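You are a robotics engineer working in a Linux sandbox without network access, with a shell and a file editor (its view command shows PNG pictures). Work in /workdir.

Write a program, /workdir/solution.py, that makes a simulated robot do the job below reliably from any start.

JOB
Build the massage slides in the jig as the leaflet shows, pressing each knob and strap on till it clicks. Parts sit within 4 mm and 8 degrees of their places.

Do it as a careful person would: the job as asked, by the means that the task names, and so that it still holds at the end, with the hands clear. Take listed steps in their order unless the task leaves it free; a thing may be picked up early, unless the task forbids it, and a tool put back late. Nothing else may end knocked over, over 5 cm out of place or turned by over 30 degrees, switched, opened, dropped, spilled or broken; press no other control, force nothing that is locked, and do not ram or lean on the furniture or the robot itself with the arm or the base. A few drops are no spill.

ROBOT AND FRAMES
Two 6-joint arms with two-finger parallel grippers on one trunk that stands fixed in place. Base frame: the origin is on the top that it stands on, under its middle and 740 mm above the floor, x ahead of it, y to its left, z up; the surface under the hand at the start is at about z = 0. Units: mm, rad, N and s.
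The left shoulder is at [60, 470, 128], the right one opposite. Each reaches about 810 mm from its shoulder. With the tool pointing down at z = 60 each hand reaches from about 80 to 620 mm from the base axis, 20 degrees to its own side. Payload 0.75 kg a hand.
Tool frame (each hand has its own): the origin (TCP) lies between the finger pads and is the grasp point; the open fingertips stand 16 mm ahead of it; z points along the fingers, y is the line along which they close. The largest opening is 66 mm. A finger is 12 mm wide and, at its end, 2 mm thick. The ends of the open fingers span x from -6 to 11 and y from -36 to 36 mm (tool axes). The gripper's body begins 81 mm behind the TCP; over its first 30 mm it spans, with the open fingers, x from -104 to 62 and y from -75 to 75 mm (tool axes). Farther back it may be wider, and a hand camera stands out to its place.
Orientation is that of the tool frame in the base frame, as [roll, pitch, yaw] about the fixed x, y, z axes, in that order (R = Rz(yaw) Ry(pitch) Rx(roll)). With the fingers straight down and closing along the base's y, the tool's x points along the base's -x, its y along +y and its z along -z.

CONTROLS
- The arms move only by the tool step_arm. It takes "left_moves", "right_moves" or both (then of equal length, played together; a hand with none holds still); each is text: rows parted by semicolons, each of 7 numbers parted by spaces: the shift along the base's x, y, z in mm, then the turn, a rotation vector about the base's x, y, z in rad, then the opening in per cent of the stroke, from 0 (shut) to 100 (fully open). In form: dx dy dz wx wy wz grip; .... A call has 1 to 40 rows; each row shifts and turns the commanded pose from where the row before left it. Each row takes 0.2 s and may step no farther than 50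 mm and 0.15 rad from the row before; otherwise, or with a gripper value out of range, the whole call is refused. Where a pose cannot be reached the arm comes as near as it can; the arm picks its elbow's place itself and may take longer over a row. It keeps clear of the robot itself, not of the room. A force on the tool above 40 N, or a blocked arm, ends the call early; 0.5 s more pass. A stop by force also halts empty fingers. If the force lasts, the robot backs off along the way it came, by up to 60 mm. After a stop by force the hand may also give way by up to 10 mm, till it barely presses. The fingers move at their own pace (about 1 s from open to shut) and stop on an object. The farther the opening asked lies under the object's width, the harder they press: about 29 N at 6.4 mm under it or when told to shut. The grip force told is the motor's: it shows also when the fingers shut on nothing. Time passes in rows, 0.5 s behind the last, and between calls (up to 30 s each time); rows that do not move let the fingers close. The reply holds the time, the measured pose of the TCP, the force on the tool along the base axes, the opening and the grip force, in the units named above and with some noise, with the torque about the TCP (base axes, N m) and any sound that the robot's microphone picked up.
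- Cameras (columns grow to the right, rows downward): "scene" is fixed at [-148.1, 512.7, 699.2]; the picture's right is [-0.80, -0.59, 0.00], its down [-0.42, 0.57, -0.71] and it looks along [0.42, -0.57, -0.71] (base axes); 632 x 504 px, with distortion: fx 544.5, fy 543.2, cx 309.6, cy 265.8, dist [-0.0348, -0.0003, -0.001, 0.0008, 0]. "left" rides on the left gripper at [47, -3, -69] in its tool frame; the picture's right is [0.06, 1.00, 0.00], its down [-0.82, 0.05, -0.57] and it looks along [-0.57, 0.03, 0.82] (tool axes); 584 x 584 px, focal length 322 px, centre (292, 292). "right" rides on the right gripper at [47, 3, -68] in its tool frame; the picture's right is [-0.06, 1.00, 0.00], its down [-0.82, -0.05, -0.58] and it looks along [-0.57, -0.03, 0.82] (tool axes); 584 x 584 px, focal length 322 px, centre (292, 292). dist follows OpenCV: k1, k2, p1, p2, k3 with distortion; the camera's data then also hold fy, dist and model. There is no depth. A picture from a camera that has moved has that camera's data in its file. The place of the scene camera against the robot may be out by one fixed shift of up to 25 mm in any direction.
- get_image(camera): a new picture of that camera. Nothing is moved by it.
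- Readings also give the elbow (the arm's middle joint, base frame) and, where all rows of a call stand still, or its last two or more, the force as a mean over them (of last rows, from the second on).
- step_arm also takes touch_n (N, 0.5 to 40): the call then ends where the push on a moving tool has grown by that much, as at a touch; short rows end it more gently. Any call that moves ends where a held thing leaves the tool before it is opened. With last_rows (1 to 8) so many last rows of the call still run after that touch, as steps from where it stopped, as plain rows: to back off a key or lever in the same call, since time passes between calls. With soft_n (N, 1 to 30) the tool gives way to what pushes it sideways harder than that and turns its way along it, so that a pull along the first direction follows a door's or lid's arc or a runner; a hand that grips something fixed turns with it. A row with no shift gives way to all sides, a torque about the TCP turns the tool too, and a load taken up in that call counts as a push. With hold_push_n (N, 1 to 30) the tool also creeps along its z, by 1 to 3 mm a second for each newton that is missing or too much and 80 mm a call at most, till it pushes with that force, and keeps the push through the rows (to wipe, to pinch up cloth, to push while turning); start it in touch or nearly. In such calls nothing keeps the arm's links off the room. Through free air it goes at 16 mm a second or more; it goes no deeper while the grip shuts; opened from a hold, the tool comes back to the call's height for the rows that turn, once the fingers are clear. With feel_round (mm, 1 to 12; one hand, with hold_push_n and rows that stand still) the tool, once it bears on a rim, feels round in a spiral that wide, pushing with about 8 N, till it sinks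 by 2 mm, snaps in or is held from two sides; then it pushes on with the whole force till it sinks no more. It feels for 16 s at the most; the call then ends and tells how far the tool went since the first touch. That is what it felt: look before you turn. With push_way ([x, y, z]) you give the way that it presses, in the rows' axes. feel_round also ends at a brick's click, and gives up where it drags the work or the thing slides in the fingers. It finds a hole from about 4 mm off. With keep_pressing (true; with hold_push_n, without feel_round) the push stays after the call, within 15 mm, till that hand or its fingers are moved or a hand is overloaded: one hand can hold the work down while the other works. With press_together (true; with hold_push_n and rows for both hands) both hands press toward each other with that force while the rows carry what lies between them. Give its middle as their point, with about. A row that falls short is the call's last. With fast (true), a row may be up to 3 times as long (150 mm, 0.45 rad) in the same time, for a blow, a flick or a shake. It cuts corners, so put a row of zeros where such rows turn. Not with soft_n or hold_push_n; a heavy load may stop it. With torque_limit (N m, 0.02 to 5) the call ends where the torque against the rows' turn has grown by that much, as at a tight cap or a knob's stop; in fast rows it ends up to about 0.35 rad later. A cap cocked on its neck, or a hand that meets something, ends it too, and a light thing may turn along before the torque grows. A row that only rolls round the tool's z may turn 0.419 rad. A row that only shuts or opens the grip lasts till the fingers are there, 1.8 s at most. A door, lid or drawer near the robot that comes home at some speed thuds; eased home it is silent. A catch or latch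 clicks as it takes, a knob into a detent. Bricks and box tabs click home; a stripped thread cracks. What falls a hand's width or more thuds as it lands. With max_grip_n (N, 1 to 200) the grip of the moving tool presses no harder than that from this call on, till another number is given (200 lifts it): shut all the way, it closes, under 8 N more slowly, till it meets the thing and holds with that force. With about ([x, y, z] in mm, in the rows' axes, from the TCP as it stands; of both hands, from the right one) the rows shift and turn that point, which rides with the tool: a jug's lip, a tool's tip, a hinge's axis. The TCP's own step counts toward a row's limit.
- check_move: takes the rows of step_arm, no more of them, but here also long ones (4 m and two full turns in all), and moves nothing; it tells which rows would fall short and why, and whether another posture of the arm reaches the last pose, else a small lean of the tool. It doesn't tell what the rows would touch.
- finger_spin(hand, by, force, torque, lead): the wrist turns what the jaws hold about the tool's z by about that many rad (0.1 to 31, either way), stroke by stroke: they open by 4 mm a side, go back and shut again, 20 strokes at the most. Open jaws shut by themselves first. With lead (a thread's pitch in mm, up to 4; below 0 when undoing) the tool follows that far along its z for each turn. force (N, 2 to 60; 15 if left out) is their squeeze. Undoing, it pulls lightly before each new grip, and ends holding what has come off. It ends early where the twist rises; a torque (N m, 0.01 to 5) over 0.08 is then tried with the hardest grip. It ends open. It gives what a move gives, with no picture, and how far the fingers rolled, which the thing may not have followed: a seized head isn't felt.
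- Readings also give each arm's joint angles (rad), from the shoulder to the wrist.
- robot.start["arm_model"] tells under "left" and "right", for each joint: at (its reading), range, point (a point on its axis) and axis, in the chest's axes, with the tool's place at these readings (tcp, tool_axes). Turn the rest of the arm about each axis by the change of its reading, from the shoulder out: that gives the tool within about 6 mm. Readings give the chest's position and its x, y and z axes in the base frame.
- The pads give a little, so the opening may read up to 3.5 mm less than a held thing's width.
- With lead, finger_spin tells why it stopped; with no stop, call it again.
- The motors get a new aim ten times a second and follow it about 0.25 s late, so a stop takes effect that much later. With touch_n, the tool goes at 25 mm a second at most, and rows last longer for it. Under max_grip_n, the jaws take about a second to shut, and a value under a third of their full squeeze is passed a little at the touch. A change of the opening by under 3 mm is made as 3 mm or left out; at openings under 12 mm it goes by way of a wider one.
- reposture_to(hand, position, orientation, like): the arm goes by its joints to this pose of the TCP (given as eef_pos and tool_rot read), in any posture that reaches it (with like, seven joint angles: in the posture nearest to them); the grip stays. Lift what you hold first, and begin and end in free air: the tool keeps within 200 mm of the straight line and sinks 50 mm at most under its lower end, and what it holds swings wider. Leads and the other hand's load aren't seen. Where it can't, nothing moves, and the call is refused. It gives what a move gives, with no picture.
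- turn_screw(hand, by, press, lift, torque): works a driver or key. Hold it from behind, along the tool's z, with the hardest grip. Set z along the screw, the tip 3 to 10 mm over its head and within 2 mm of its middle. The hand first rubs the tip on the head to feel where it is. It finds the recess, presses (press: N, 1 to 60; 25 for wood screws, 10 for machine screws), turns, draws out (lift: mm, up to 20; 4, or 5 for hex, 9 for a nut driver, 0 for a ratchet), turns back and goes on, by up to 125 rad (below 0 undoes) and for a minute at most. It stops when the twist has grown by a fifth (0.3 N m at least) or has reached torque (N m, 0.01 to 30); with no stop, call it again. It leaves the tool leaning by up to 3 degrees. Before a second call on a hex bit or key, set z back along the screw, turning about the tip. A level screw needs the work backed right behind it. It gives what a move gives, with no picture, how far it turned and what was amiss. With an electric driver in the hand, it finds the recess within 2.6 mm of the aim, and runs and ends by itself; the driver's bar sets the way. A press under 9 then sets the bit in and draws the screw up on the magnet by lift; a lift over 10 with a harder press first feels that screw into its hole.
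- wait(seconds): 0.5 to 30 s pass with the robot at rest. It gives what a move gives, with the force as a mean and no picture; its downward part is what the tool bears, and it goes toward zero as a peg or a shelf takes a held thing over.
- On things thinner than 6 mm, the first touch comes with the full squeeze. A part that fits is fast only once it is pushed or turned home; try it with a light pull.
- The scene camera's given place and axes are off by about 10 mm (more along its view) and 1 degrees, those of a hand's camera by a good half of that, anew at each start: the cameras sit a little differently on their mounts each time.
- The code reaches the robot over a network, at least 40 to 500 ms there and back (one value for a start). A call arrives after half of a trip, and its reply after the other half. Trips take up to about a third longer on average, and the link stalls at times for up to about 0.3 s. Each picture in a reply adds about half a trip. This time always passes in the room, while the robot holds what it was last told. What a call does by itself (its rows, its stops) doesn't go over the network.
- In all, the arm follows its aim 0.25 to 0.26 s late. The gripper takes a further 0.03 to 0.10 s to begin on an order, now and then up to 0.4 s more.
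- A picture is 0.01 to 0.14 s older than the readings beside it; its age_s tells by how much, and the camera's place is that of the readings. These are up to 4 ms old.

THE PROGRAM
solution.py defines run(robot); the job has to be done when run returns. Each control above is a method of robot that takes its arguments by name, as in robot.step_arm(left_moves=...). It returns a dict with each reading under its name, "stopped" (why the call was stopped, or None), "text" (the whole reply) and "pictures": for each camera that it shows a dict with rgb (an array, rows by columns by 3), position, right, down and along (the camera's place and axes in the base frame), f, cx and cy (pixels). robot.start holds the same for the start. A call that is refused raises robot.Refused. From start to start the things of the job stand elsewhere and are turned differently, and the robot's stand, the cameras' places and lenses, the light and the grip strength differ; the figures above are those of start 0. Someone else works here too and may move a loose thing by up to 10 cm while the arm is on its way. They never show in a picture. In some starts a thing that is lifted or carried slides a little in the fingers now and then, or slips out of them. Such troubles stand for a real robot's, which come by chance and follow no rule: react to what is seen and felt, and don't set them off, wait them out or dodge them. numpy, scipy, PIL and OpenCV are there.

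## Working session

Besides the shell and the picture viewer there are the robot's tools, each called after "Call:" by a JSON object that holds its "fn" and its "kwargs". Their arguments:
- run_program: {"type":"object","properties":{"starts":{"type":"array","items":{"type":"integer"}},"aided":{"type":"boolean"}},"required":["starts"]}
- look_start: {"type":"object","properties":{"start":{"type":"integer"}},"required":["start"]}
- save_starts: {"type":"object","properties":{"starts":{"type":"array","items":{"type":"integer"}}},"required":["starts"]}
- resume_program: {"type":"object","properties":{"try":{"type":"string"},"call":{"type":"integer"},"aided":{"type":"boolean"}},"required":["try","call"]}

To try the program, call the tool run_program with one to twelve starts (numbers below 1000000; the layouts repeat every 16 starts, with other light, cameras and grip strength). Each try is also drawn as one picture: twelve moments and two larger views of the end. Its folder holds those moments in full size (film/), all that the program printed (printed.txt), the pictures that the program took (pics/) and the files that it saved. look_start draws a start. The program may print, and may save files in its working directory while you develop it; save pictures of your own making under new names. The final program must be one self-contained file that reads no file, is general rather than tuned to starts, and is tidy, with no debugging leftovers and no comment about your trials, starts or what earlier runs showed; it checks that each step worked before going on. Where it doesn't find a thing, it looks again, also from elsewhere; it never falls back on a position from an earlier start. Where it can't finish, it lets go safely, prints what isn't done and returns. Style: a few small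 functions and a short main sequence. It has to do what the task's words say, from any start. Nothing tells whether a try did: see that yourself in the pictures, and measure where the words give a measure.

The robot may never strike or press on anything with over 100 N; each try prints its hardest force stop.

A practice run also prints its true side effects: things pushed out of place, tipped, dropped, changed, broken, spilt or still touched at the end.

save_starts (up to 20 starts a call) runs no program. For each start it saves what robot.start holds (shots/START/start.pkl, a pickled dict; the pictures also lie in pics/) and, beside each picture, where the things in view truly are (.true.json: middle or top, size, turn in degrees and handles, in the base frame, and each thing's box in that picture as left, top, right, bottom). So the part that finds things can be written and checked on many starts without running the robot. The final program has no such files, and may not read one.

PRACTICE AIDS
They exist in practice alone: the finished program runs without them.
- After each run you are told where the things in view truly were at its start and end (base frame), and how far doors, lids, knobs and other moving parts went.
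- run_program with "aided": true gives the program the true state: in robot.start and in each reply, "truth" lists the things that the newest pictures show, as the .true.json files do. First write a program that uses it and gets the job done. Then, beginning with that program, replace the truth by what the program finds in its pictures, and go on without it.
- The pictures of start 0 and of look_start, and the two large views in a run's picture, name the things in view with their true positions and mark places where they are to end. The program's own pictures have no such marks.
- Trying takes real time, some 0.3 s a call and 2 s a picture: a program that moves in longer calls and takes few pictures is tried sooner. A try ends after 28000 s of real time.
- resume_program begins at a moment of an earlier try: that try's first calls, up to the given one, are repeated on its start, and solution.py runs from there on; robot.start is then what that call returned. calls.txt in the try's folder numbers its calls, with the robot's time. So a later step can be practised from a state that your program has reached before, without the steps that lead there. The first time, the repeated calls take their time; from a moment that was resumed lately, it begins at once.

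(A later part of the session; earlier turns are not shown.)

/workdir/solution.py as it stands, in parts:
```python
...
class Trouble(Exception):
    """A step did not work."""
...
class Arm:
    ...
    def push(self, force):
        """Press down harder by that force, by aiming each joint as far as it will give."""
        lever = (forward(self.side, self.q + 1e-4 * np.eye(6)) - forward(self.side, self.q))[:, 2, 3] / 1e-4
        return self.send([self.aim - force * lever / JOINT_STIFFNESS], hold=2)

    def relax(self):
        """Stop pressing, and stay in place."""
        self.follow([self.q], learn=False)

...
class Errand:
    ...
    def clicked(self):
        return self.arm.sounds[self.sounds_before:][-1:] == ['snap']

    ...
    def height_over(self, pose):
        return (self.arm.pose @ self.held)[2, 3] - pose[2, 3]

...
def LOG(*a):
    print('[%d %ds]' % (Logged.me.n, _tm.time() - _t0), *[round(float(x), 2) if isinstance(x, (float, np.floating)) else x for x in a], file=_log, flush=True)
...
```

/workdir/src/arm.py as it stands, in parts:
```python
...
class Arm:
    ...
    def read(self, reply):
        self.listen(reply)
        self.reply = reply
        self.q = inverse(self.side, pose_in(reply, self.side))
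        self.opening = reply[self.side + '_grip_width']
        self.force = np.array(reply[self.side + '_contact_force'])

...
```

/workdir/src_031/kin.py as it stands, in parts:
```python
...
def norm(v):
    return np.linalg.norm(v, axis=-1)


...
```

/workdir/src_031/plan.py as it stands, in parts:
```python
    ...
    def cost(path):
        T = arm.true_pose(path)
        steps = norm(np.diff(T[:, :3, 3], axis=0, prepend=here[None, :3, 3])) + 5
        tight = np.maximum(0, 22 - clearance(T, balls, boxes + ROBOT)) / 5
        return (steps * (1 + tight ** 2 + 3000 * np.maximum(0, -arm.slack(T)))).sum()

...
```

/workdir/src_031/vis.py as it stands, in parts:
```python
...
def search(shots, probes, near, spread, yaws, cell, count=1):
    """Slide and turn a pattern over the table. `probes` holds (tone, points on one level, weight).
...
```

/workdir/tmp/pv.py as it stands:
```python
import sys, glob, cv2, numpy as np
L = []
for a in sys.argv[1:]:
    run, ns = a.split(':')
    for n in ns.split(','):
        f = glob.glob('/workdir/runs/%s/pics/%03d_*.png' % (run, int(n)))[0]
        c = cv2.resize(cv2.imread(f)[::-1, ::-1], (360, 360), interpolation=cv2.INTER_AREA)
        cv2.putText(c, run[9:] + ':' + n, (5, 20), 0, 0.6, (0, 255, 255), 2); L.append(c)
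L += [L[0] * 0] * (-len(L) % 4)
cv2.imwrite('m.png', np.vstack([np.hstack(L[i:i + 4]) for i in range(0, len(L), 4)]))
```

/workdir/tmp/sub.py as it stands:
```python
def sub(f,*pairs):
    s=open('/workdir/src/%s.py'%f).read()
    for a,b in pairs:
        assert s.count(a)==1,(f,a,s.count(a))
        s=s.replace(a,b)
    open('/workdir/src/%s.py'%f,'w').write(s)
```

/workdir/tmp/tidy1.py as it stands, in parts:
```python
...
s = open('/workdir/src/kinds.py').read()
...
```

```bash
cd /workdir/tmp; cat > t40.py <<'E'
"""Prints the strap presses of a run in short."""
import re,sys,glob
for run in sys.argv[1:]:
    L=open('/workdir/runs/%s/log.txt'%run).read().split('\n'); kind=None; block=[]
    for l in L:
        m=re.search(r'plan (\w+ ?\w*?) \d+ cost',l)
        if m: kind=m.group(1); block=[]
        if kind=='strap':
            l=re.sub(r' \d+s\]',']',l); l=re.sub(r'\s+',' ',l).replace('[ ','[')
            if re.search('down|push|rim|said|held|base|TROUBLE|gripped',l): block.append(l[:130])
            if 'DONE' in l and block:
                if any('rim' in x for x in block) or '-a' in sys.argv: print('==',run); print('\n'.join(block))
                block=[]
E
python3 t40.py 028_start100 028_start110 027_start70
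```

```text
== 028_start100
[655] gripped 23.0 [-4.5 0.7 0.1] [-1.49 0.64 0.16 0. -0. 0. ]
[657] held 1.0 [-0.3 0.15 -0.72 -0.01 0.01 -0. ] [4.02 -0.28 60.26] open 23.0
[660] held 1.0 [-2.44 -0.06 -3.3 -0. 0.18 -0.01] [6.49 -0.36 63.54] open 46.0
[660] base 1.0 101 [0.15 0.21 0.2 -0. 0. -0. ]
[662] held 1.0 [1.93 0.29 1.76 0.01 -0.18 0.01] [4.27 -0.08 62.16] open 50.7
[662] base 0.98 123 [-0.02 0.04 0.03 0. -0. -0. ]
[663] down 15.5 [0.43 -0.86 14.71] [-5. -4.9 -1.6]
[664] down 13.5 [0.65 0.52 14.38] [0.3 0.5 7.2]
[665] down 11.0 [0.64 0.63 14.28] [0. -0.8 7.4]
[666] push [0.62 -0.11 13.49] [-1.2 -0.7 10.9]
[666] rim 0.5 0
[669] held 1.0 [1.3 -0.1 0.05 -0. -0.03 -0. ] [2.97 -0.19 62.12] open 50.7
[669] base 0.98 96 [-0.29 -0.14 -0.38 -0. -0. 0. ]
[670] down 15.5 [-0.65 -0.05 15.17] [-3.7 -4.7 -1.6]
[671] down 13.5 [0.46 0.6 14.79] [1.9 0.7 10.9]
[672] down 11.0 [0.87 -0.6 13.71] [1. -0.6 13.9]
[673] down 8.5 [1.01 -0.77 12.96] [0.6 -0.4 17.9]
[673] rim 1.3 0
[676] held 1.0 [1.69 0.06 0.23 0. -0.02 0. ] [1.29 -0.13 61.84] open 50.7
[676] base 1.0 93 [0.26 0.17 0.41 -0. 0. 0. ]
[677] down 15.5 [0.57 -0.39 15.17] [-2.1 -1.9 -0.3]
[678] down 13.5 [-0.31 0.59 13.22] [0.9 0.7 2.3]
[679] down 11.0 [-0.28 0.94 11.94] [0.9 1.6 3.6]
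[680] down 8.5 [0.51 1.36 9.62] [0.4 1.4 3.8]
[681] down 6.0 [0.6 1.44 7.44] [0.4 2.6 1.6]
[682] down 3.5 [0.56 1.75 4.54] [-0.3 1.8 2.4]
[683] down 1.0 [0.82 1.56 2.04] [0.6 0.7 4.9]
[684] push [0.71 1.36 1.04] [2.3 3.9 15.1]
[685] push [0.89 0.8 0.86] [0.9 2. 14.8]
[686] push [0.88 0.8 0.96] [1.7 1.1 19.2]
[687] push [0.74 0.65 0.74] [2.2 3.3 22.5]
[688] said: ['heard: snap']
[688] push [0.65 0.48 -0.15] [1.6 4.5 24.2]
== 028_start100
[748] gripped 23.0 [-1.9 -0.2 4.5] [0.79 0.05 1.24 0. -0. 0. ]
[750] held 1.0 [0.51 -1.1 -0.16 -0.03 0. -0. ] [1.51 -1.45 59.4 ] open 23.0
[754] held 0.98 [-0.78 -3.04 2.41 -0.05 -0.02 -0. ] [2.28 -4.41 56.89] open 49.9
[754] base 0.94 87 [-1.95 -0.7 0.15 -0.01 0. -0. ]
[757] held 0.9 [-0.18 0.06 0.16 -0. 0. 0. ] [2.46 -4.34 56.74] open 49.9
[757] base 0.96 78 [-0.09 0.48 -0.35 -0. 0. 0. ]
[758] down 15.5 [0.47 0.28 14.95] [0.8 1.7 2.7]
[759] down 13.5 [0.75 0.49 14.83] [2.3 2.8 8.7]
[760] down 11.0 [0.86 0.58 14.41] [4.7 5.1 12.6]
[760] rim 0.5 0
[762] held 0.98 [0.51 -0.23 -0.11 -0. -0.01 -0. ] [1.95 -4.58 56.83] open 49.9
[762] base 0.99 101 [0.07 0.2 0.16 -0. 0. 0. ]
[763] down 15.5 [-0.02 -0.05 15.41] [6.4 9.2 0.4]
[764] down 13.5 [0.8 0.21 14.57] [-7.2 -10.1 -2.6]
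[765] down 11.0 [1. 0.38 14.26] [2.9 3.5 13.9]
[765] rim 1.3 0
[767] held 0.88 [0.23 -0.03 0.03 -0. -0.01 0. ] [1.72 -4.6 56.8 ] open 49.9
[767] base 0.98 84 [0.14 -0.06 -0.16 -0. 0. -0. ]
[768] down 15.5 [1.09 0.26 14.69] [2.7 2.7 5.6]
[769] down 13.5 [0.99 0.36 14.69] [-2.2 -2.9 4.1]
[770] down 11.0 [1.04 -0.57 13.65] [5.6 3. 13.1]
[771] down 8.5 [-0.77 0.31 10.21] [-3. -4.6 3.4]
[772] down 6.0 [-0.13 -0.02 6.53] [1.6 3. 3.6]
[773] down 3.5 [-0.26 -0.05 4.13] [0.4 1.9 2.8]
[774] down 1.0 [0.14 -0.35 1.25] [4.2 4.5 9.7]
[775] push [0.13 -0.36 1.05] [2.8 2.9 13. ]
[776] push [0.22 -0.35 0.83] [4.2 5.8 17.8]
[777] push [0.14 -0.66 0.85] [-3.9 -5.3 14.8]
[778] push [0.02 -0.62 0.55] [-0.5 -0.6 20.5]
[779] said: ['heard: snap']
[779] push [0.13 -1.13 -0.54] [-2. -3.2 23.7]
== 028_start110
[745] gripped 23.5 [0.5 2.6 1.3] [-0.48 0.09 -0.59 -0.01 -0. -0. ]
[747] held 1.0 [-1.41 1.85 -0.71 0.02 -0.01 0. ] [1.13 -1.25 61.13] open 23.5
[751] held 0.95 [0.75 0.33 0.52 0.01 0.03 0. ] [1.87 -1.57 60.6 ] open 50.7
[751] base 1.0 130 [0.32 -0.33 0.35 -0. -0. 0. ]
[753] held 1.0 [0.01 0.11 -0.05 0. 0. 0. ] [1.87 -1.68 60.64] open 50.7
[753] base 0.99 111 [0.04 0.42 -0.1 -0. -0. -0. ]
[754] down 15.5 [0.75 0.56 15.51] [1.2 1.3 1.5]
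[755] down 13.5 [-0.09 -0.14 14.49] [-0.2 0. 3.9]
[756] down 11.0 [-0.21 -0.57 14.21] [-0.6 -1.4 9. ]
[757] push [-0. -2.66 12.29] [0.3 -1.2 19.3]
[757] rim 0.5 0
[760] held 1.0 [-2.23 -0.12 0.27 -0. 0.04 0. ] [-0.35 -1.54 60.33] open 50.7
[760] base 1.0 117 [0.07 -0.29 -0.02 -0. -0. 0. ]
[761] down 15.5 [1.48 0.68 15.3 ] [0.5 0. 1.7]
[762] down 13.5 [0.51 -0.32 14.23] [1.9 -0.2 6. ]
[763] down 11.0 [0.65 -2.24 12.41] [1.9 -1.2 17.4]
[764] down 8.5 [1.14 -1.7 12.16] [0.2 -1.3 19.5]
[764] rim 1.3 0
[768] held 1.0 [-1.44 -0.39 0.4 -0.01 0.02 -0. ] [-1.76 -1.13 59.85] open 50.7
[768] base 1.0 108 [-0.23 0.21 0.17 -0. -0. 0. ]
[769] down 15.5 [1.11 0.44 16.49] [1.2 0.3 3.7]
[770] down 13.5 [1.88 0.34 13.55] [1. 0.1 2. ]
[771] down 11.0 [-0.35 0.33 11.44] [-0.5 0.2 1.8]
[772] down 8.5 [-1.01 0.21 9.85] [-0.7 -1.3 4. ]
[773] down 6.0 [-0.57 0.37 6.78] [0.7 0.7 2.4]
[774] down 3.5 [-0.71 0.17 4.5 ] [0.8 1. 2.5]
[775] down 1.0 [-0.39 0.28 2.13] [1.3 0.8 5.7]
[776] push [-0.4 0.52 0.8 ] [2.8 1.2 12.2]
[777] push [-0.3 -0.26 0.67] [2.8 2.6 18.5]
[778] push [-0.14 -0.35 0.57] [2.6 3.3 20.5]
[779] push [-0.24 -0.46 0.47] [0.1 -1.1 20.7]
[780] said: ['heard: snap']
[780] push [-0.39 -0.77 -0.51] [1.7 3.6 23.1]
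== 027_start70
[796] gripped 23.1 [0.7 -0.3 6.9] [-0.25 0.23 0.5 0. -0. -0. ]
[798] held 1.0 [-1.5 -0.2 -0.61 -0.01 0.01 0.02] [3.88 -0.64 60.58] open 23.1
[802] held 0.99 [-0.05 -0. 0.49 0. -0.02 -0. ] [3.93 -0.64 60.09] open 50.7
[802] base 1.0 124 [0.34 -0.34 0.63 -0. 0. 0. ]
[804] held 0.98 [0.1 -0.13 0.06 -0. -0.01 -0. ] [3.82 -0.76 60.03] open 50.7
[804] base 0.98 104 [-0.04 0.18 -0.03 -0. 0. 0. ]
[805] down 15.5 [-0.29 0.15 15.22] [2.4 0.9 2.6]
[806] down 13.5 [-0.01 -0.03 14.7 ] [-3.4 -1.6 4.5]
[807] down 11.0 [0.09 -0.34 14.3 ] [0.3 -1.3 14.5]
[807] rim 0.5 0
[812] held 0.99 [0.59 -0.08 0.02 -0. -0.01 -0. ] [3.23 -0.84 59.99] open 50.7
[812] base 0.99 100 [-0.09 -0.04 0.01 -0. -0. -0. ]
[813] down 15.5 [0.85 0.83 16.54] [0. -0.4 0.7]
[814] down 13.5 [0.57 0.53 14.48] [2.5 0. 4.4]
[815] down 11.0 [0.66 0.53 14.08] [1.6 -0.3 13.1]
[815] rim 1.3 0
[818] held 1.0 [0.3 -0.05 -0.05 -0. -0.01 -0. ] [2.93 -0.9 60.04] open 50.7
[818] base 1.0 109 [0.54 -0.33 0.14 -0. -0. -0. ]
[819] down 15.5 [1.69 -0.35 16.67] [1.4 0.9 3.1]
[820] down 13.5 [1.19 -0.07 14.28] [1.5 1.4 2.7]
[821] down 11.0 [0.46 0.41 11.58] [3.4 0.9 4.2]
[822] down 8.5 [1.51 0.96 9.33] [3.8 0.9 4. ]
[823] down 6.0 [1.53 0.72 7.14] [2.6 -0.6 3.7]
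[824] down 3.5 [1.46 0.8 3.96] [2.2 1.3 4.3]
[825] down 1.0 [1.34 0.62 2.26] [2.9 -0.3 5.4]
[826] push [1.36 0.31 1.78] [2. -0.8 7.7]
[827] push [1.37 -0.09 0.79] [3.9 -0.8 15.3]
[828] push [1.48 -0.31 0.6 ] [5.3 1.8 19.1]
[829] said: ['heard: snap']
[829] push [1.71 -1.85 -0.38] [4.8 -0.7 23.1]
```

Call:
{"fn": "run_program", "kwargs": {"starts": [161,145,165,177,169,171], "aided": true}}

```text
start 161: the program ran to its end; ended at 1483 s after 724 calls; force stops 0; side effects: none; picture: runs/034_start161/film.png
truly, at the start (base frame, mm): left-foot massage sole middle [266.0, 386.0, 15.0], turned -58.0 degrees; right-foot massage sole middle [249.0, -486.0, 15.0], turned 162.0 degrees; large red knob middle [245.0, 142.0, 12.0], turned -77.0 degrees; ribbed green knob middle [292.0, 153.0, 11.0], turned -77.0 degrees; small white knob middle [235.0, 189.0, 11.0], turned -77.0 degrees; ribbed green knob middle [188.0, 179.0, 11.0], turned -77.0 degrees; large red knob middle [152.0, 121.0, 12.0], turned -77.0 degrees; ribbed green knob middle [199.0, 132.0, 11.0], turned -77.0 degrees; large red knob middle [282.0, 200.0, 12.0], turned -77.0 degrees; small white knob middle [141.0, 168.0, 11.0], turned -77.0 degrees; sandal strap middle [567.0, 186.0, 26.0], turned 121.0 degrees; large red knob middle [312.0, -289.0, 12.0], turned -95.0 degrees; ribbed green knob middle [220.0, -232.0, 11.0], turned -95.0 degrees; small white knob middle [216.0, -280.0, 11.0], turned -95.0 degrees; ribbed green knob middle [268.0, -236.0, 11.0], turned -95.0 degrees; large red knob middle [264.0, -284.0, 12.0], turned -95.0 degrees
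truly, at the end (base frame, mm): left-foot massage sole middle [319.0, 6.0, 24.0], turned -89.0 degrees; right-foot massage sole middle [320.0, -107.0, 24.0], turned -90.0 degrees; large red knob middle [362.0, -10.0, 39.0], turned 149.0 degrees; ribbed green knob middle [261.0, 6.0, 39.0], turned -60.0 degrees; large red knob middle [225.0, 5.0, 39.0], turned -79.0 degrees; ribbed green knob middle [328.0, 11.0, 39.0], turned -64.0 degrees; large red knob middle [403.0, -8.0, 39.0], turned -60.0 degrees; small white knob middle [295.0, 2.0, 38.0], turned -45.0 degrees; sandal strap middle [360.0, 7.0, 53.0], turned 91.0 degrees; ribbed green knob middle [262.0, -107.0, 39.0], turned -113.0 degrees; small white knob middle [296.0, -103.0, 38.0], turned -95.0 degrees; ribbed green knob middle [329.0, -111.0, 39.0], turned -80.0 degrees; large red knob middle [226.0, -107.0, 39.0], turned -79.0 degrees; ribbed green knob middle [363.0, -124.0, 39.0], turned -98.0 degrees; large red knob middle [404.0, -92.0, 39.0], turned -81.0 degrees; sandal strap middle [361.0, -107.0, 53.0], turned 90.0 degrees
all done

start 145: the program ran to its end; ended at 1497 s after 738 calls; force stops 0; side effects: none; picture: runs/034_start145/film.png
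truly, at the start (base frame, mm): left-foot massage sole middle [266.0, 386.0, 15.0], turned -58.0 degrees; right-foot massage sole middle [249.0, -486.0, 15.0], turned 162.0 degrees; large red knob middle [245.0, 142.0, 12.0], turned -77.0 degrees; ribbed green knob middle [292.0, 153.0, 11.0], turned -77.0 degrees; small white knob middle [235.0, 189.0, 11.0], turned -77.0 degrees; ribbed green knob middle [188.0, 179.0, 11.0], turned -77.0 degrees; large red knob middle [152.0, 121.0, 12.0], turned -77.0 degrees; ribbed green knob middle [199.0, 132.0, 11.0], turned -77.0 degrees; large red knob middle [282.0, 200.0, 12.0], turned -77.0 degrees; small white knob middle [141.0, 168.0, 11.0], turned -77.0 degrees; sandal strap middle [567.0, 186.0, 26.0], turned 121.0 degrees; large red knob middle [312.0, -289.0, 12.0], turned -95.0 degrees; ribbed green knob middle [220.0, -232.0, 11.0], turned -95.0 degrees; small white knob middle [216.0, -280.0, 11.0], turned -95.0 degrees; ribbed green knob middle [268.0, -236.0, 11.0], turned -95.0 degrees; large red knob middle [264.0, -284.0, 12.0], turned -95.0 degrees
truly, at the end (base frame, mm): left-foot massage sole middle [319.0, 7.0, 24.0], turned -89.0 degrees; right-foot massage sole middle [319.0, -107.0, 24.0], turned -90.0 degrees; ribbed green knob middle [261.0, 6.0, 39.0], turned -60.0 degrees; large red knob middle [225.0, 6.0, 39.0], turned -82.0 degrees; ribbed green knob middle [328.0, 11.0, 39.0], turned -63.0 degrees; large red knob middle [403.0, -8.0, 39.0], turned -61.0 degrees; small white knob middle [295.0, 2.0, 38.0], turned -46.0 degrees; sandal strap middle [360.0, 7.0, 53.0], turned 91.0 degrees; ribbed green knob middle [261.0, -107.0, 39.0], turned -122.0 degrees; small white knob middle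 [295.0, -103.0, 38.0], turned -110.0 degrees; ribbed green knob middle [328.0, -111.0, 39.0], turned -80.0 degrees; large red knob middle [225.0, -107.0, 39.0], turned -83.0 degrees; large red knob middle [403.0, -92.0, 39.0], turned -95.0 degrees; small white knob middle [399.0, -126.0, 38.0], turned -81.0 degrees; sandal strap middle [360.0, -107.0, 53.0], turned 90.0 degrees; heart charm middle [265.0, 615.0, 15.0], turned -110.0 degrees
Trying again: the strap is not where it was.
all done

start 165: the program ran to its end; ended at 1399 s after 674 calls; force stops 0; side effects: none; picture: runs/034_start165/film.png
truly, at the start (base frame, mm): left-foot massage sole middle [296.0, 90.0, 15.0], turned -69.0 degrees; right-foot massage sole middle [218.0, -741.0, 15.0], turned 35.0 degrees; large red knob middle [266.0, -117.0, 12.0], turned -84.0 degrees; ribbed green knob middle [314.0, -112.0, 11.0], turned -84.0 degrees; small white knob middle [261.0, -69.0, 11.0], turned -84.0 degrees; ribbed green knob middle [213.0, -75.0, 11.0], turned -84.0 degrees; large red knob middle [171.0, -128.0, 12.0], turned -84.0 degrees; ribbed green knob middle [218.0, -122.0, 11.0], turned -84.0 degrees; large red knob middle [309.0, -64.0, 12.0], turned -84.0 degrees; small white knob middle [165.0, -80.0, 11.0], turned -84.0 degrees; sandal strap middle [546.0, 51.0, 26.0], turned 91.0 degrees; large red knob middle [348.0, -527.0, 12.0], turned -91.0 degrees; ribbed green knob middle [253.0, -477.0, 11.0], turned -91.0 degrees; small white knob middle [252.0, -525.0, 11.0], turned -91.0 degrees; ribbed green knob middle [301.0, -478.0, 11.0], turned -91.0 degrees; large red knob middle [300.0, -526.0, 12.0], turned -91.0 degrees
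truly, at the end (base frame, mm): left-foot massage sole middle [319.0, -245.0, 24.0], turned -90.0 degrees; right-foot massage sole middle [319.0, -357.0, 24.0], turned -90.0 degrees; large red knob middle [362.0, -262.0, 39.0], turned -113.0 degrees; ribbed green knob middle [261.0, -245.0, 39.0], turned -114.0 degrees; large red knob middle [225.0, -245.0, 39.0], turned -96.0 degrees; ribbed green knob middle [328.0, -241.0, 39.0], turned -127.0 degrees; small white knob middle [295.0, -249.0, 38.0], turned -113.0 degrees; sandal strap middle [360.0, -245.0, 53.0], turned -90.0 degrees; ribbed green knob middle [261.0, -357.0, 39.0], turned -61.0 degrees; small white knob middle [295.0, -353.0, 38.0], turned -47.0 degrees; ribbed green knob middle [328.0, -361.0, 39.0], turned -61.0 degrees; large red knob middle [225.0, -357.0, 39.0], turned -43.0 degrees; ribbed green knob middle [362.0, -374.0, 39.0], turned -45.0 degrees; large red knob middle [403.0, -341.0, 39.0], turned -75.0 degrees; small white knob middle [399.0, -375.0, 38.0], turned -45.0 degrees; sandal strap middle [360.0, -357.0, 53.0], turned -90.0 degrees
all done

start 177: the program ran to its end; ended at 1766 s after 717 calls; force stops 0; side effects: none; picture: runs/034_start177/film.png
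truly, at the start (base frame, mm): left-foot massage sole middle [266.0, 386.0, 15.0], turned -58.0 degrees; right-foot massage sole middle [249.0, -486.0, 15.0], turned 162.0 degrees; large red knob middle [245.0, 142.0, 12.0], turned -77.0 degrees; ribbed green knob middle [292.0, 153.0, 11.0], turned -77.0 degrees; small white knob middle [235.0, 189.0, 11.0], turned -77.0 degrees; ribbed green knob middle [188.0, 179.0, 11.0], turned -77.0 degrees; large red knob middle [152.0, 121.0, 12.0], turned -77.0 degrees; ribbed green knob middle [199.0, 132.0, 11.0], turned -77.0 degrees; large red knob middle [282.0, 200.0, 12.0], turned -77.0 degrees; small white knob middle [141.0, 168.0, 11.0], turned -77.0 degrees; sandal strap middle [567.0, 186.0, 26.0], turned 121.0 degrees; large red knob middle [312.0, -289.0, 12.0], turned -95.0 degrees; ribbed green knob middle [220.0, -232.0, 11.0], turned -95.0 degrees; small white knob middle [216.0, -280.0, 11.0], turned -95.0 degrees; ribbed green knob middle [268.0, -236.0, 11.0], turned -95.0 degrees; large red knob middle [264.0, -284.0, 12.0], turned -95.0 degrees
truly, at the end (base frame, mm): left-foot massage sole middle [320.0, 7.0, 24.0], turned -90.0 degrees; right-foot massage sole middle [320.0, -107.0, 24.0], turned -90.0 degrees; large red knob middle [363.0, -10.0, 39.0], turned 132.0 degrees; ribbed green knob middle [363.0, 24.0, 39.0], turned -120.0 degrees; ribbed green knob middle [262.0, 7.0, 39.0], turned -61.0 degrees; large red knob middle [226.0, 7.0, 39.0], turned -77.0 degrees; ribbed green knob middle [329.0, 11.0, 39.0], turned -61.0 degrees; large red knob middle [404.0, -9.0, 39.0], turned -62.0 degrees; small white knob middle [296.0, 3.0, 38.0], turned -45.0 degrees; sandal strap middle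 [361.0, 7.0, 53.0], turned 90.0 degrees; large red knob middle [364.0, -90.0, 39.0], turned -66.0 degrees; ribbed green knob middle [262.0, -107.0, 39.0], turned -110.0 degrees; small white knob middle [296.0, -103.0, 38.0], turned -111.0 degrees; ribbed green knob middle [329.0, -111.0, 39.0], turned -82.0 degrees; large red knob middle [226.0, -106.0, 39.0], turned -79.0 degrees; ribbed green knob middle [363.0, -124.0, 39.0], turned -96.0 degrees
all done

start 169: the program ran to its end; ended at 1628 s after 712 calls; force stops 0; side effects: none; picture: runs/034_start169/film.png
truly, at the start (base frame, mm): left-foot massage sole middle [350.0, 450.0, 15.0], turned 58.0 degrees; right-foot massage sole middle [272.0, -390.0, 15.0], turned 63.0 degrees; large red knob middle [246.0, 175.0, 12.0], turned -94.0 degrees; ribbed green knob middle [294.0, 171.0, 11.0], turned -94.0 degrees; small white knob middle [250.0, 223.0, 11.0], turned -94.0 degrees; ribbed green knob middle [202.0, 226.0, 11.0], turned -94.0 degrees; large red knob middle [150.0, 182.0, 12.0], turned -94.0 degrees; ribbed green knob middle [198.0, 178.0, 11.0], turned -94.0 degrees; large red knob middle [298.0, 219.0, 12.0], turned -94.0 degrees; small white knob middle [154.0, 230.0, 11.0], turned -94.0 degrees; sandal strap middle [482.0, 266.0, 26.0], turned 173.0 degrees; large red knob middle [354.0, -226.0, 12.0], turned -93.0 degrees; ribbed green knob middle [261.0, -173.0, 11.0], turned -93.0 degrees; small white knob middle [258.0, -221.0, 11.0], turned -93.0 degrees; ribbed green knob middle [308.0, -176.0, 11.0], turned -93.0 degrees; large red knob middle [306.0, -224.0, 12.0], turned -93.0 degrees
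truly, at the end (base frame, mm): left-foot massage sole middle [320.0, 57.0, 24.0], turned -90.0 degrees; right-foot massage sole middle [319.0, -55.0, 24.0], turned -90.0 degrees; large red knob middle [226.0, 57.0, 39.0], turned -80.0 degrees; ribbed green knob middle [262.0, 57.0, 39.0], turned -80.0 degrees; large red knob middle [404.0, 41.0, 39.0], turned -96.0 degrees; small white knob middle [296.0, 53.0, 38.0], turned -79.0 degrees; sandal strap middle [361.0, 57.0, 53.0], turned -90.0 degrees; small white knob middle [295.0, -52.0, 38.0], turned -107.0 degrees; ribbed green knob middle [328.0, -59.0, 39.0], turned -80.0 degrees; large red knob middle [225.0, -56.0, 39.0], turned -63.0 degrees; large red knob middle [403.0, -39.0, 39.0], turned -92.0 degrees; small white knob middle [399.0, -73.0, 38.0], turned -80.0 degrees; sandal strap middle [360.0, -55.0, 53.0], turned 90.0 degrees; flower charm middle [265.0, 615.0, 15.0], turned -80.0 degrees; fish charm middle [315.0, 615.0, 15.0], turned -55.0 degrees; heart charm middle [265.0, 665.0, 15.0], turned -110.0 degrees
Trying again: the strap is not where it was.
all done

start 171: the program ran to its end; ended at 1651 s after 724 calls; force stops 0; side effects: none; picture: runs/034_start171/film.png
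truly, at the start (base frame, mm): left-foot massage sole middle [235.0, 293.0, 15.0], turned -79.0 degrees; right-foot massage sole middle [332.0, -589.0, 15.0], turned -18.0 degrees; large red knob middle [316.0, 103.0, 12.0], turned -87.0 degrees; ribbed green knob middle [364.0, 105.0, 11.0], turned -87.0 degrees; small white knob middle [313.0, 151.0, 11.0], turned -87.0 degrees; ribbed green knob middle [265.0, 148.0, 11.0], turned -87.0 degrees; large red knob middle [220.0, 97.0, 12.0], turned -87.0 degrees; ribbed green knob middle [268.0, 100.0, 11.0], turned -87.0 degrees; large red knob middle [361.0, 153.0, 12.0], turned -87.0 degrees; small white knob middle [218.0, 145.0, 11.0], turned -87.0 degrees; sandal strap middle [460.0, 242.0, 26.0], turned 92.0 degrees; large red knob middle [305.0, -361.0, 12.0], turned -81.0 degrees; ribbed green knob middle [202.0, -329.0, 11.0], turned -81.0 degrees; small white knob middle [210.0, -376.0, 11.0], turned -81.0 degrees; ribbed green knob middle [250.0, -321.0, 11.0], turned -81.0 degrees; large red knob middle [257.0, -368.0, 12.0], turned -81.0 degrees
truly, at the end (base frame, mm): left-foot massage sole middle [320.0, -43.0, 24.0], turned -89.0 degrees; right-foot massage sole middle [319.0, -155.0, 24.0], turned -90.0 degrees; small white knob middle [400.0, -25.0, 38.0], turned -71.0 degrees; ribbed green knob middle [329.0, -39.0, 39.0], turned -84.0 degrees; large red knob middle [226.0, -44.0, 39.0], turned -102.0 degrees; ribbed green knob middle [262.0, -44.0, 39.0], turned -70.0 degrees; large red knob middle [404.0, -58.0, 39.0], turned -148.0 degrees; small white knob middle [296.0, -48.0, 38.0], turned 124.0 degrees; sandal strap middle [361.0, -43.0, 53.0], turned -89.0 degrees; ribbed green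 knob middle [261.0, -155.0, 39.0], turned -50.0 degrees; small white knob middle [295.0, -151.0, 38.0], turned -83.0 degrees; ribbed green knob middle [328.0, -159.0, 39.0], turned -63.0 degrees; large red knob middle [225.0, -155.0, 39.0], turned -52.0 degrees; large red knob middle [403.0, -139.0, 39.0], turned -65.0 degrees; small white knob middle [399.0, -173.0, 38.0], turned -52.0 degrees; sandal strap middle [360.0, -155.0, 53.0], turned -90.0 degrees
all done
```

```bash
cd /workdir/tmp; cat > t41.py <<'E'
"""Forces at the click, and presses that went in but gave no click."""
import re,sys,glob,os,numpy as np
np.set_printoptions(suppress=True,linewidth=200,precision=1)
def vecs(l): return [np.array(x.split(),float) for x in re.findall(r'\[([-\d. e+]+)\]',l.split(']',1)[1])]
S={}; 
for d in sorted(sum((glob.glob('/workdir/runs/%s_start*'%r) for r in sys.argv[1:]),[])):
    if not os.path.exists(d+'/log.txt'): continue
    kind=None; seq=[]; snap=False
    for l in open(d+'/log.txt'):
        m=re.search(r'plan (\w+ ?\w*?) \d+ cost.*grip \(np.int64\((\d)\), np.int64\((\d+)\)',l)
        if m: kind=m.group(1).split()[0]; g='lr'[int(m.group(2))]+m.group(3); seq=[]; snap=False
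        if 'heard: snap' in l:
            if seq and not snap: S.setdefault(kind,[]).append((np.linalg.norm(seq[-1][2]),seq[-1][2][2],sum(s[0]=='push' for s in seq),g,os.path.basename(d),seq[-1][1][2]))
            snap=True
        for tag in ('down','push'):
            if '   '+tag in l: v=vecs(l); seq.append((tag,v[-2],v[-1]))
        if '   rim' in l:
            if seq and seq[-1][1][2]<3: print('no click',os.path.basename(d),l.split()[0],kind,g,'pushes',sum(s[0]=='push' for s in seq),seq[-1][1],seq[-1][2])
            seq=[]
for k,v in S.items():
    a=np.array([x[:3] for x in v]); print(k,len(v),'norm before click pct 50/90/99/max',np.percentile(a[:,0],[50,90,99,100]),'z',np.percentile(a[:,1],[50,90,100]),'pushes',np.percentile(a[:,2],[50,90,100]))
for x in sorted(S['strap'],key=lambda x:-x[0])[:10]: print('%.1f %.1f %d %s %s %.1f'%x)
print([ '%.0f/%d%s'%(x[0],x[2],x[3]) for x in S['strap'] if x[3][0]=='l'])
E
python3 t41.py 023 025 027 028 034; python3 t40.py 034_start161 034_start145 034_start177 | head -120
```

```text
no click 027_start72 [990 strap l1 pushes 10 [-1.5  4.3 -0.7] [ 3.  -7.8 25. ]
no click 027_start79 [581 green r0 pushes 10 [-6.  -3.8 -2.4] [-0.4  5.8 29.5]
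no click 027_start80 [1088 white r0 pushes 9 [-5.9 -2.4 -8. ] [ 2.   6.7 32.7]
no click 027_start80 [1100 white r0 pushes 4 [-5.5 -1.6 -4.2] [-1.3  1.6 15.6]
no click 027_start80 [1118 white r0 pushes 8 [ 0.3 -5.4 -6.4] [1.9 3.2 6.9]
no click 027_start80 [1439 strap r0 pushes 9 [-2.2  1.9 -0.3] [ 9.7 12.1 28.5]
no click 034_start161 [702 strap l0 pushes 9 [ 0.7 -1.4  1.2] [ 13.5 -17.6  26.7]
red 316 norm before click pct 50/90/99/max [15.2 17.3 19.6 21.2] z [14.7 16.8 18. ] pushes [2. 3. 7.]
green 309 norm before click pct 50/90/99/max [15.1 17.2 19.3 25. ] z [14.5 16.5 18.2] pushes [2. 3. 6.]
white 197 norm before click pct 50/90/99/max [14.6 16.9 21.4 22.2] z [14.2 16.  17.5] pushes [2. 3. 6.]
strap 96 norm before click pct 50/90/99/max [20.4 23.  26.  26.5] z [19.7 22.4 24.6] pushes [4. 5. 9.]
26.5 24.6 6 l0 034_start161 1.0
26.0 23.6 4 l1 027_start72 0.4
24.7 24.2 6 r0 023_start34 -0.5
24.7 23.9 4 r0 025_start69 0.4
24.0 23.1 4 r0 023_start39 0.1
23.6 21.9 4 l1 034_start171 1.4
23.5 22.7 4 r0 023_start42 0.2
23.4 22.2 8 l0 034_start177 1.1
23.1 22.9 4 r0 025_start67 -0.0
23.0 22.7 4 r0 028_start110 0.7
['23/4l0', '21/5l0', '20/4l1', '22/3l0', '19/4l1', '26/4l1', '19/4l2', '17/5l1', '22/4l0', '21/7l0', '20/5l1', '15/4l0', '26/6l0', '20/4l0', '24/4l1', '23/8l0']
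== 034_start161
[677] gripped 23.0 [-3.8 2.8 0.2] [-2.47 -0.42 0.08 -0. 0. 0.01]
[679] held 1.0 [-2.02 0.91 -1. 0.02 0.03 0.01] [4.63 0.84 61.01] open 23.0
[683] held 1.0 [0.71 0.91 0.32 0.02 -0.05 0. ] [3.92 1.75 60.69] open 50.6
[683] base 0.99 145 [-0.59 0.07 0.26 0. 0. -0. ]
[686] held 1.0 [0.07 -0.04 0.09 -0. -0.01 -0. ] [3.85 1.7 60.6 ] open 50.9
[686] base 1.0 132 [-0.13 -0.12 -0.26 0. 0. -0. ]
[687] down 15.5 [0.45 -0.14 15.67] [7. -12.2 1.5]
[688] down 13.5 [0.38 0.25 13.07] [8.1 -11.1 0.7]
[689] down 11.0 [0.47 0.07 12.63] [-0.6 -1.2 -3.1]
[690] down 8.5 [0.7 0.1 12.8] [5.6 -9.9 1.7]
[691] down 6.0 [0.46 -0.4 8.92] [8.9 -12.3 2.5]
[692] down 3.5 [0.8 -0.55 6.15] [6.5 -11.2 2.3]
[693] down 1.0 [0.83 -0.68 4.48] [5.8 -9.7 1.6]
[694] push [0.86 -0.43 2.89] [7.6 -12.1 2.6]
[695] push [0.92 -0.46 2.73] [2.5 -4.4 4.2]
[696] push [0.89 -0.31 2.53] [8.6 -13.7 11. ]
[697] push [0.79 -0.21 2.43] [10. -12.6 12.8]
[698] push [0.69 -0.07 2.44] [7.2 -10.4 14.4]
[699] push [0.69 -0.07 2.34] [6.2 -8.1 15.5]
[700] push [0.6 -0.84 1.93] [5.6 -5.8 15.9]
[701] push [0.56 -1.59 1.36] [7.1 -6.8 19.5]
[702] push [0.67 -1.38 1.25] [13.5 -17.6 26.7]
[702] rim 0.5 0
[705] held 0.99 [-1.35 -0.6 0.68 -0.01 0.02 -0.01] [5.22 1.07 60. ] open 50.9
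[705] base 1.0 130 [-0.51 0.14 0.1 -0. 0. 0. ]
[706] down 15.5 [-0.52 -1.33 16.31] [-3.8 5.8 -1.3]
[707] down 13.5 [-0.06 -0.78 13.18] [-0.7 0.7 1.7]
[708] down 11.0 [0.54 -0.16 12.35] [1.2 -3. 3.5]
[709] down 8.5 [1.07 -0.39 11.06] [3.3 -5.4 7.8]
[710] down 6.0 [1.12 -1.03 7.59] [3.2 -5.7 3.5]
[711] down 3.5 [1.04 -1.18 5.12] [3. -5.5 4.6]
[712] down 1.0 [1.44 -1.47 3.11] [2.3 -5. 5.2]
[713] push [1.39 -2.37 1.76] [4.1 -8. 9.6]
[714] push [1.3 -2.37 1.48] [5.4 -10.1 14.9]
[715] push [1.25 -3. 1.16] [9.1 -15. 18.7]
[716] push [1.11 -2.8 1.16] [1.8 -3.1 15.4]
[717] push [1.11 -2.8 1.06] [9.2 -13. 23.8]
[718] push [1.11 -2.7 0.96] [6.1 -7.7 24.6]
[719] said: ['heard: snap']
[719] push [1.38 -3.44 -0.78] [12.8 -18.8 28.8]
```

```bash
cd /workdir/tmp; cat ../runs/031_start145/printed.txt; python3 - <<'E'
import re,glob,os
L=[l.split() for l in open('/workdir/runs/031_start145/calls.txt')]
imgs=[int(l[0]) for l in L if l[-1]=='get_image']
P=sorted((int(os.path.basename(f).split('_')[0]),os.path.basename(f).split('_')[1][0]) for f in glob.glob('/workdir/runs/031_start145/pics/*.png') if '/000_' not in f)
print(len(imgs),len(P)); print([(i,'%d%s'%p) for i,p in zip(imgs,P) if 130<i<480])
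print([l[0] for l in L if l[-1]=='reposture_to'])
E
```

```text
Trying again: the left sole is not seen under the red knob.
Trying again: the left arm was stopped (stopped in row 29 (left hand): the held thing left the tool; the commanded pose is now the measured one).
Both slides are built.
138 138
[(138, '168l'), (142, '173r'), (147, '178r'), (149, '180r'), (151, '182r'), (165, '197r'), (170, '202r'), (173, '206r'), (175, '208r'), (188, '221r'), (193, '226r'), (195, '229r'), (199, '233r'), (215, '250l'), (221, '256l'), (223, '258l'), (226, '261l'), (233, '268l'), (246, '282l'), (251, '287l'), (254, '290l'), (258, '294l'), (269, '306l'), (289, '327r'), (294, '332l'), (296, '334l'), (303, '342l'), (306, '345l'), (309, '348l'), (322, '361l'), (327, '367l'), (329, '369l'), (334, '374l'), (351, '392r'), (356, '397r'), (358, '399r'), (361, '402r'), (374, '415r'), (379, '420r'), (381, '422r'), (385, '426r'), (397, '439r'), (402, '444r'), (404, '446r'), (407, '449r'), (424, '467l'), (432, '475l'), (434, '477l'), (437, '480l'), (449, '492l'), (457, '501l'), (460, '504l'), (463, '507l'), (475, '519l')]
['1', '2', '724']
```

```bash
cd /workdir/tmp; python3 pv.py 031_start145:282,287,290,294,306,327,332,334; sed -n '258,290p' ../runs/031_start145/calls.txt | tr '\n' ';'
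```

```text
258 708.1 s get_image;259 709.1 s step_arm;260 710.1 s step_arm;261 711.0 s step_arm;262 712.2 s step_arm;263 713.1 s step_arm;264 714.3 s step_arm;265 715.4 s step_arm;266 716.4 s step_arm;267 717.3 s step_arm;268 718.3 s step_arm;269 718.3 s get_image;270 719.9 s step_arm;271 721.2 s step_arm;272 730.0 s step_arm;273 732.4 s step_arm;274 733.4 s step_arm;275 734.5 s step_arm;276 735.5 s step_arm;277 736.4 s step_arm;278 737.4 s step_arm;279 738.3 s step_arm;280 739.3 s step_arm;281 740.2 s step_arm;282 741.8 s step_arm;283 743.4 s step_arm;284 752.2 s step_arm;285 753.5 s step_arm;286 762.3 s step_arm;287 766.2 s step_arm;288 767.2 s step_arm;289 767.2 s get_image;290 776.2 s step_arm;
```

View /workdir/tmp/m.png

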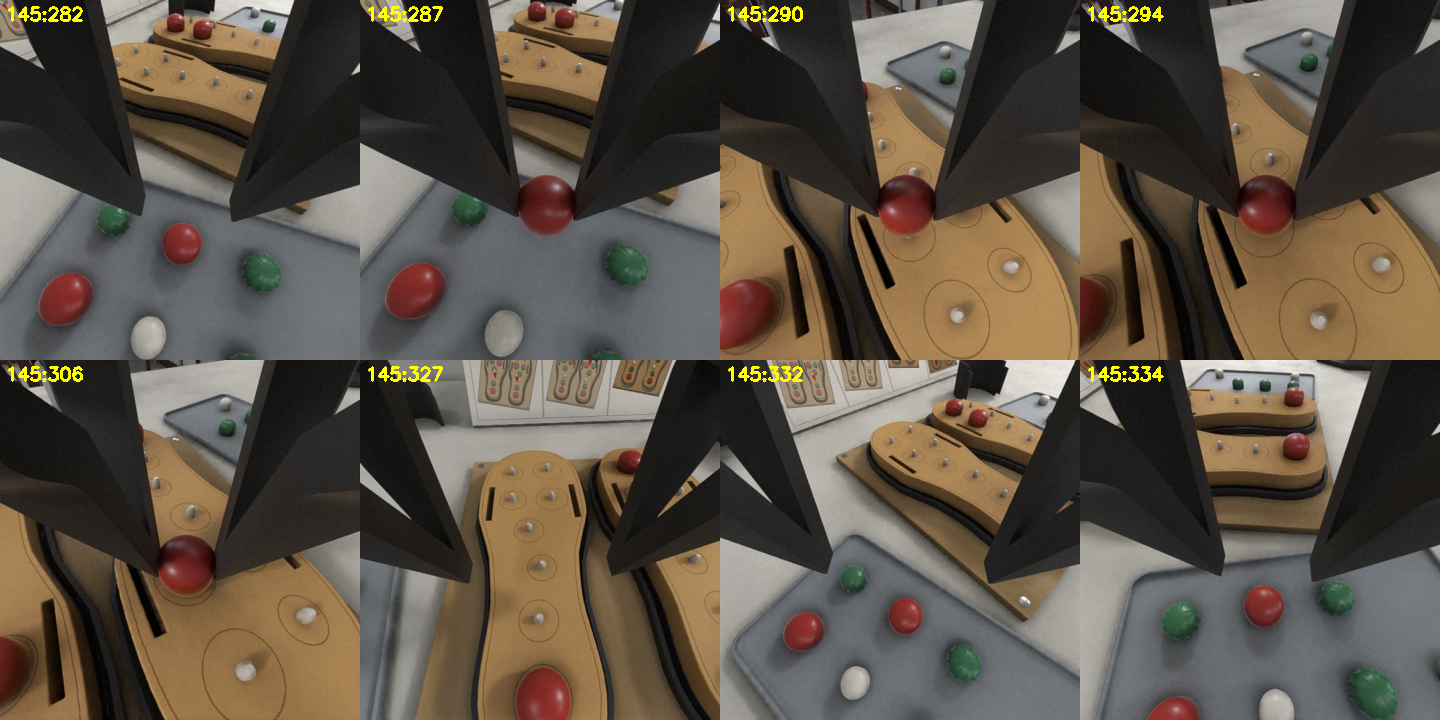

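```bash
cd /workdir/tmp; python3 - <<'E'
from sub import sub
sub('work',("""            height = self.height_over(goal)
            if self.clicked() or height < -4 or norm(arm.force) > 32 or height > entry - 2.5 and arm.force[2] > 10:
                return
            if not arm.push(6):
                raise Trouble('the push on the %s was stopped' % self.kind.name)
            LOG('   push', (arm.pose @ self.held)[:3, 3] - goal[:3, 3], arm.force)
""","""            height = self.height_over(goal)
            if self.clicked():
                return
            if height < -4 or arm.force[2] > (10 if height > entry - 2.5 else 30):
                break
            if not arm.push(6):
                raise Trouble('the push on the %s was stopped' % self.kind.name)
            LOG('   push', (arm.pose @ self.held)[:3, 3] - goal[:3, 3], arm.force)
        arm.relax()     # a click that comes late is heard before the part is lifted again
"""))
E
cd ..; python3 final.py; cp solution.py tmp/final_v4.py; diff tmp/final_v3.py solution.py
```

```text
1655 lines
big find_marks 30
unused in leaflet_marks {'T', 'shot'}
big calibrate 27
unused in marks {'rough'}
undefined set()
631,632c631,633
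<         found = fit(shot, shot.tool, finger_marks(shot.opening), [10] * 3 + [0.008] * 3,
<                     (60, 45, 45, 30, 20, 10, 5, 3, 2))
---
>         marks, reaches = finger_marks(shot.opening), (60, 45, 45, 30, 20, 10, 5, 3, 2)
>         found = max((fit(shot, shot.tool @ frame(shift), marks, [10] * 3 + [0.008] * 3, reaches)
>                      for shift in product((0, -12, 12), repeat=3)), key=lambda f: f.count)
1565c1566
<             if self.clicked() or height < -4 or norm(arm.force) > 32 or height > entry - 2.5 and arm.force[2] > 10:
---
>             if self.clicked():
1566a1568,1569
>             if height < -4 or arm.force[2] > (10 if height > entry - 2.5 else 30):
>                 break
1568a1572
>         arm.relax()     # a click that comes late is heard before the part is lifted again
```

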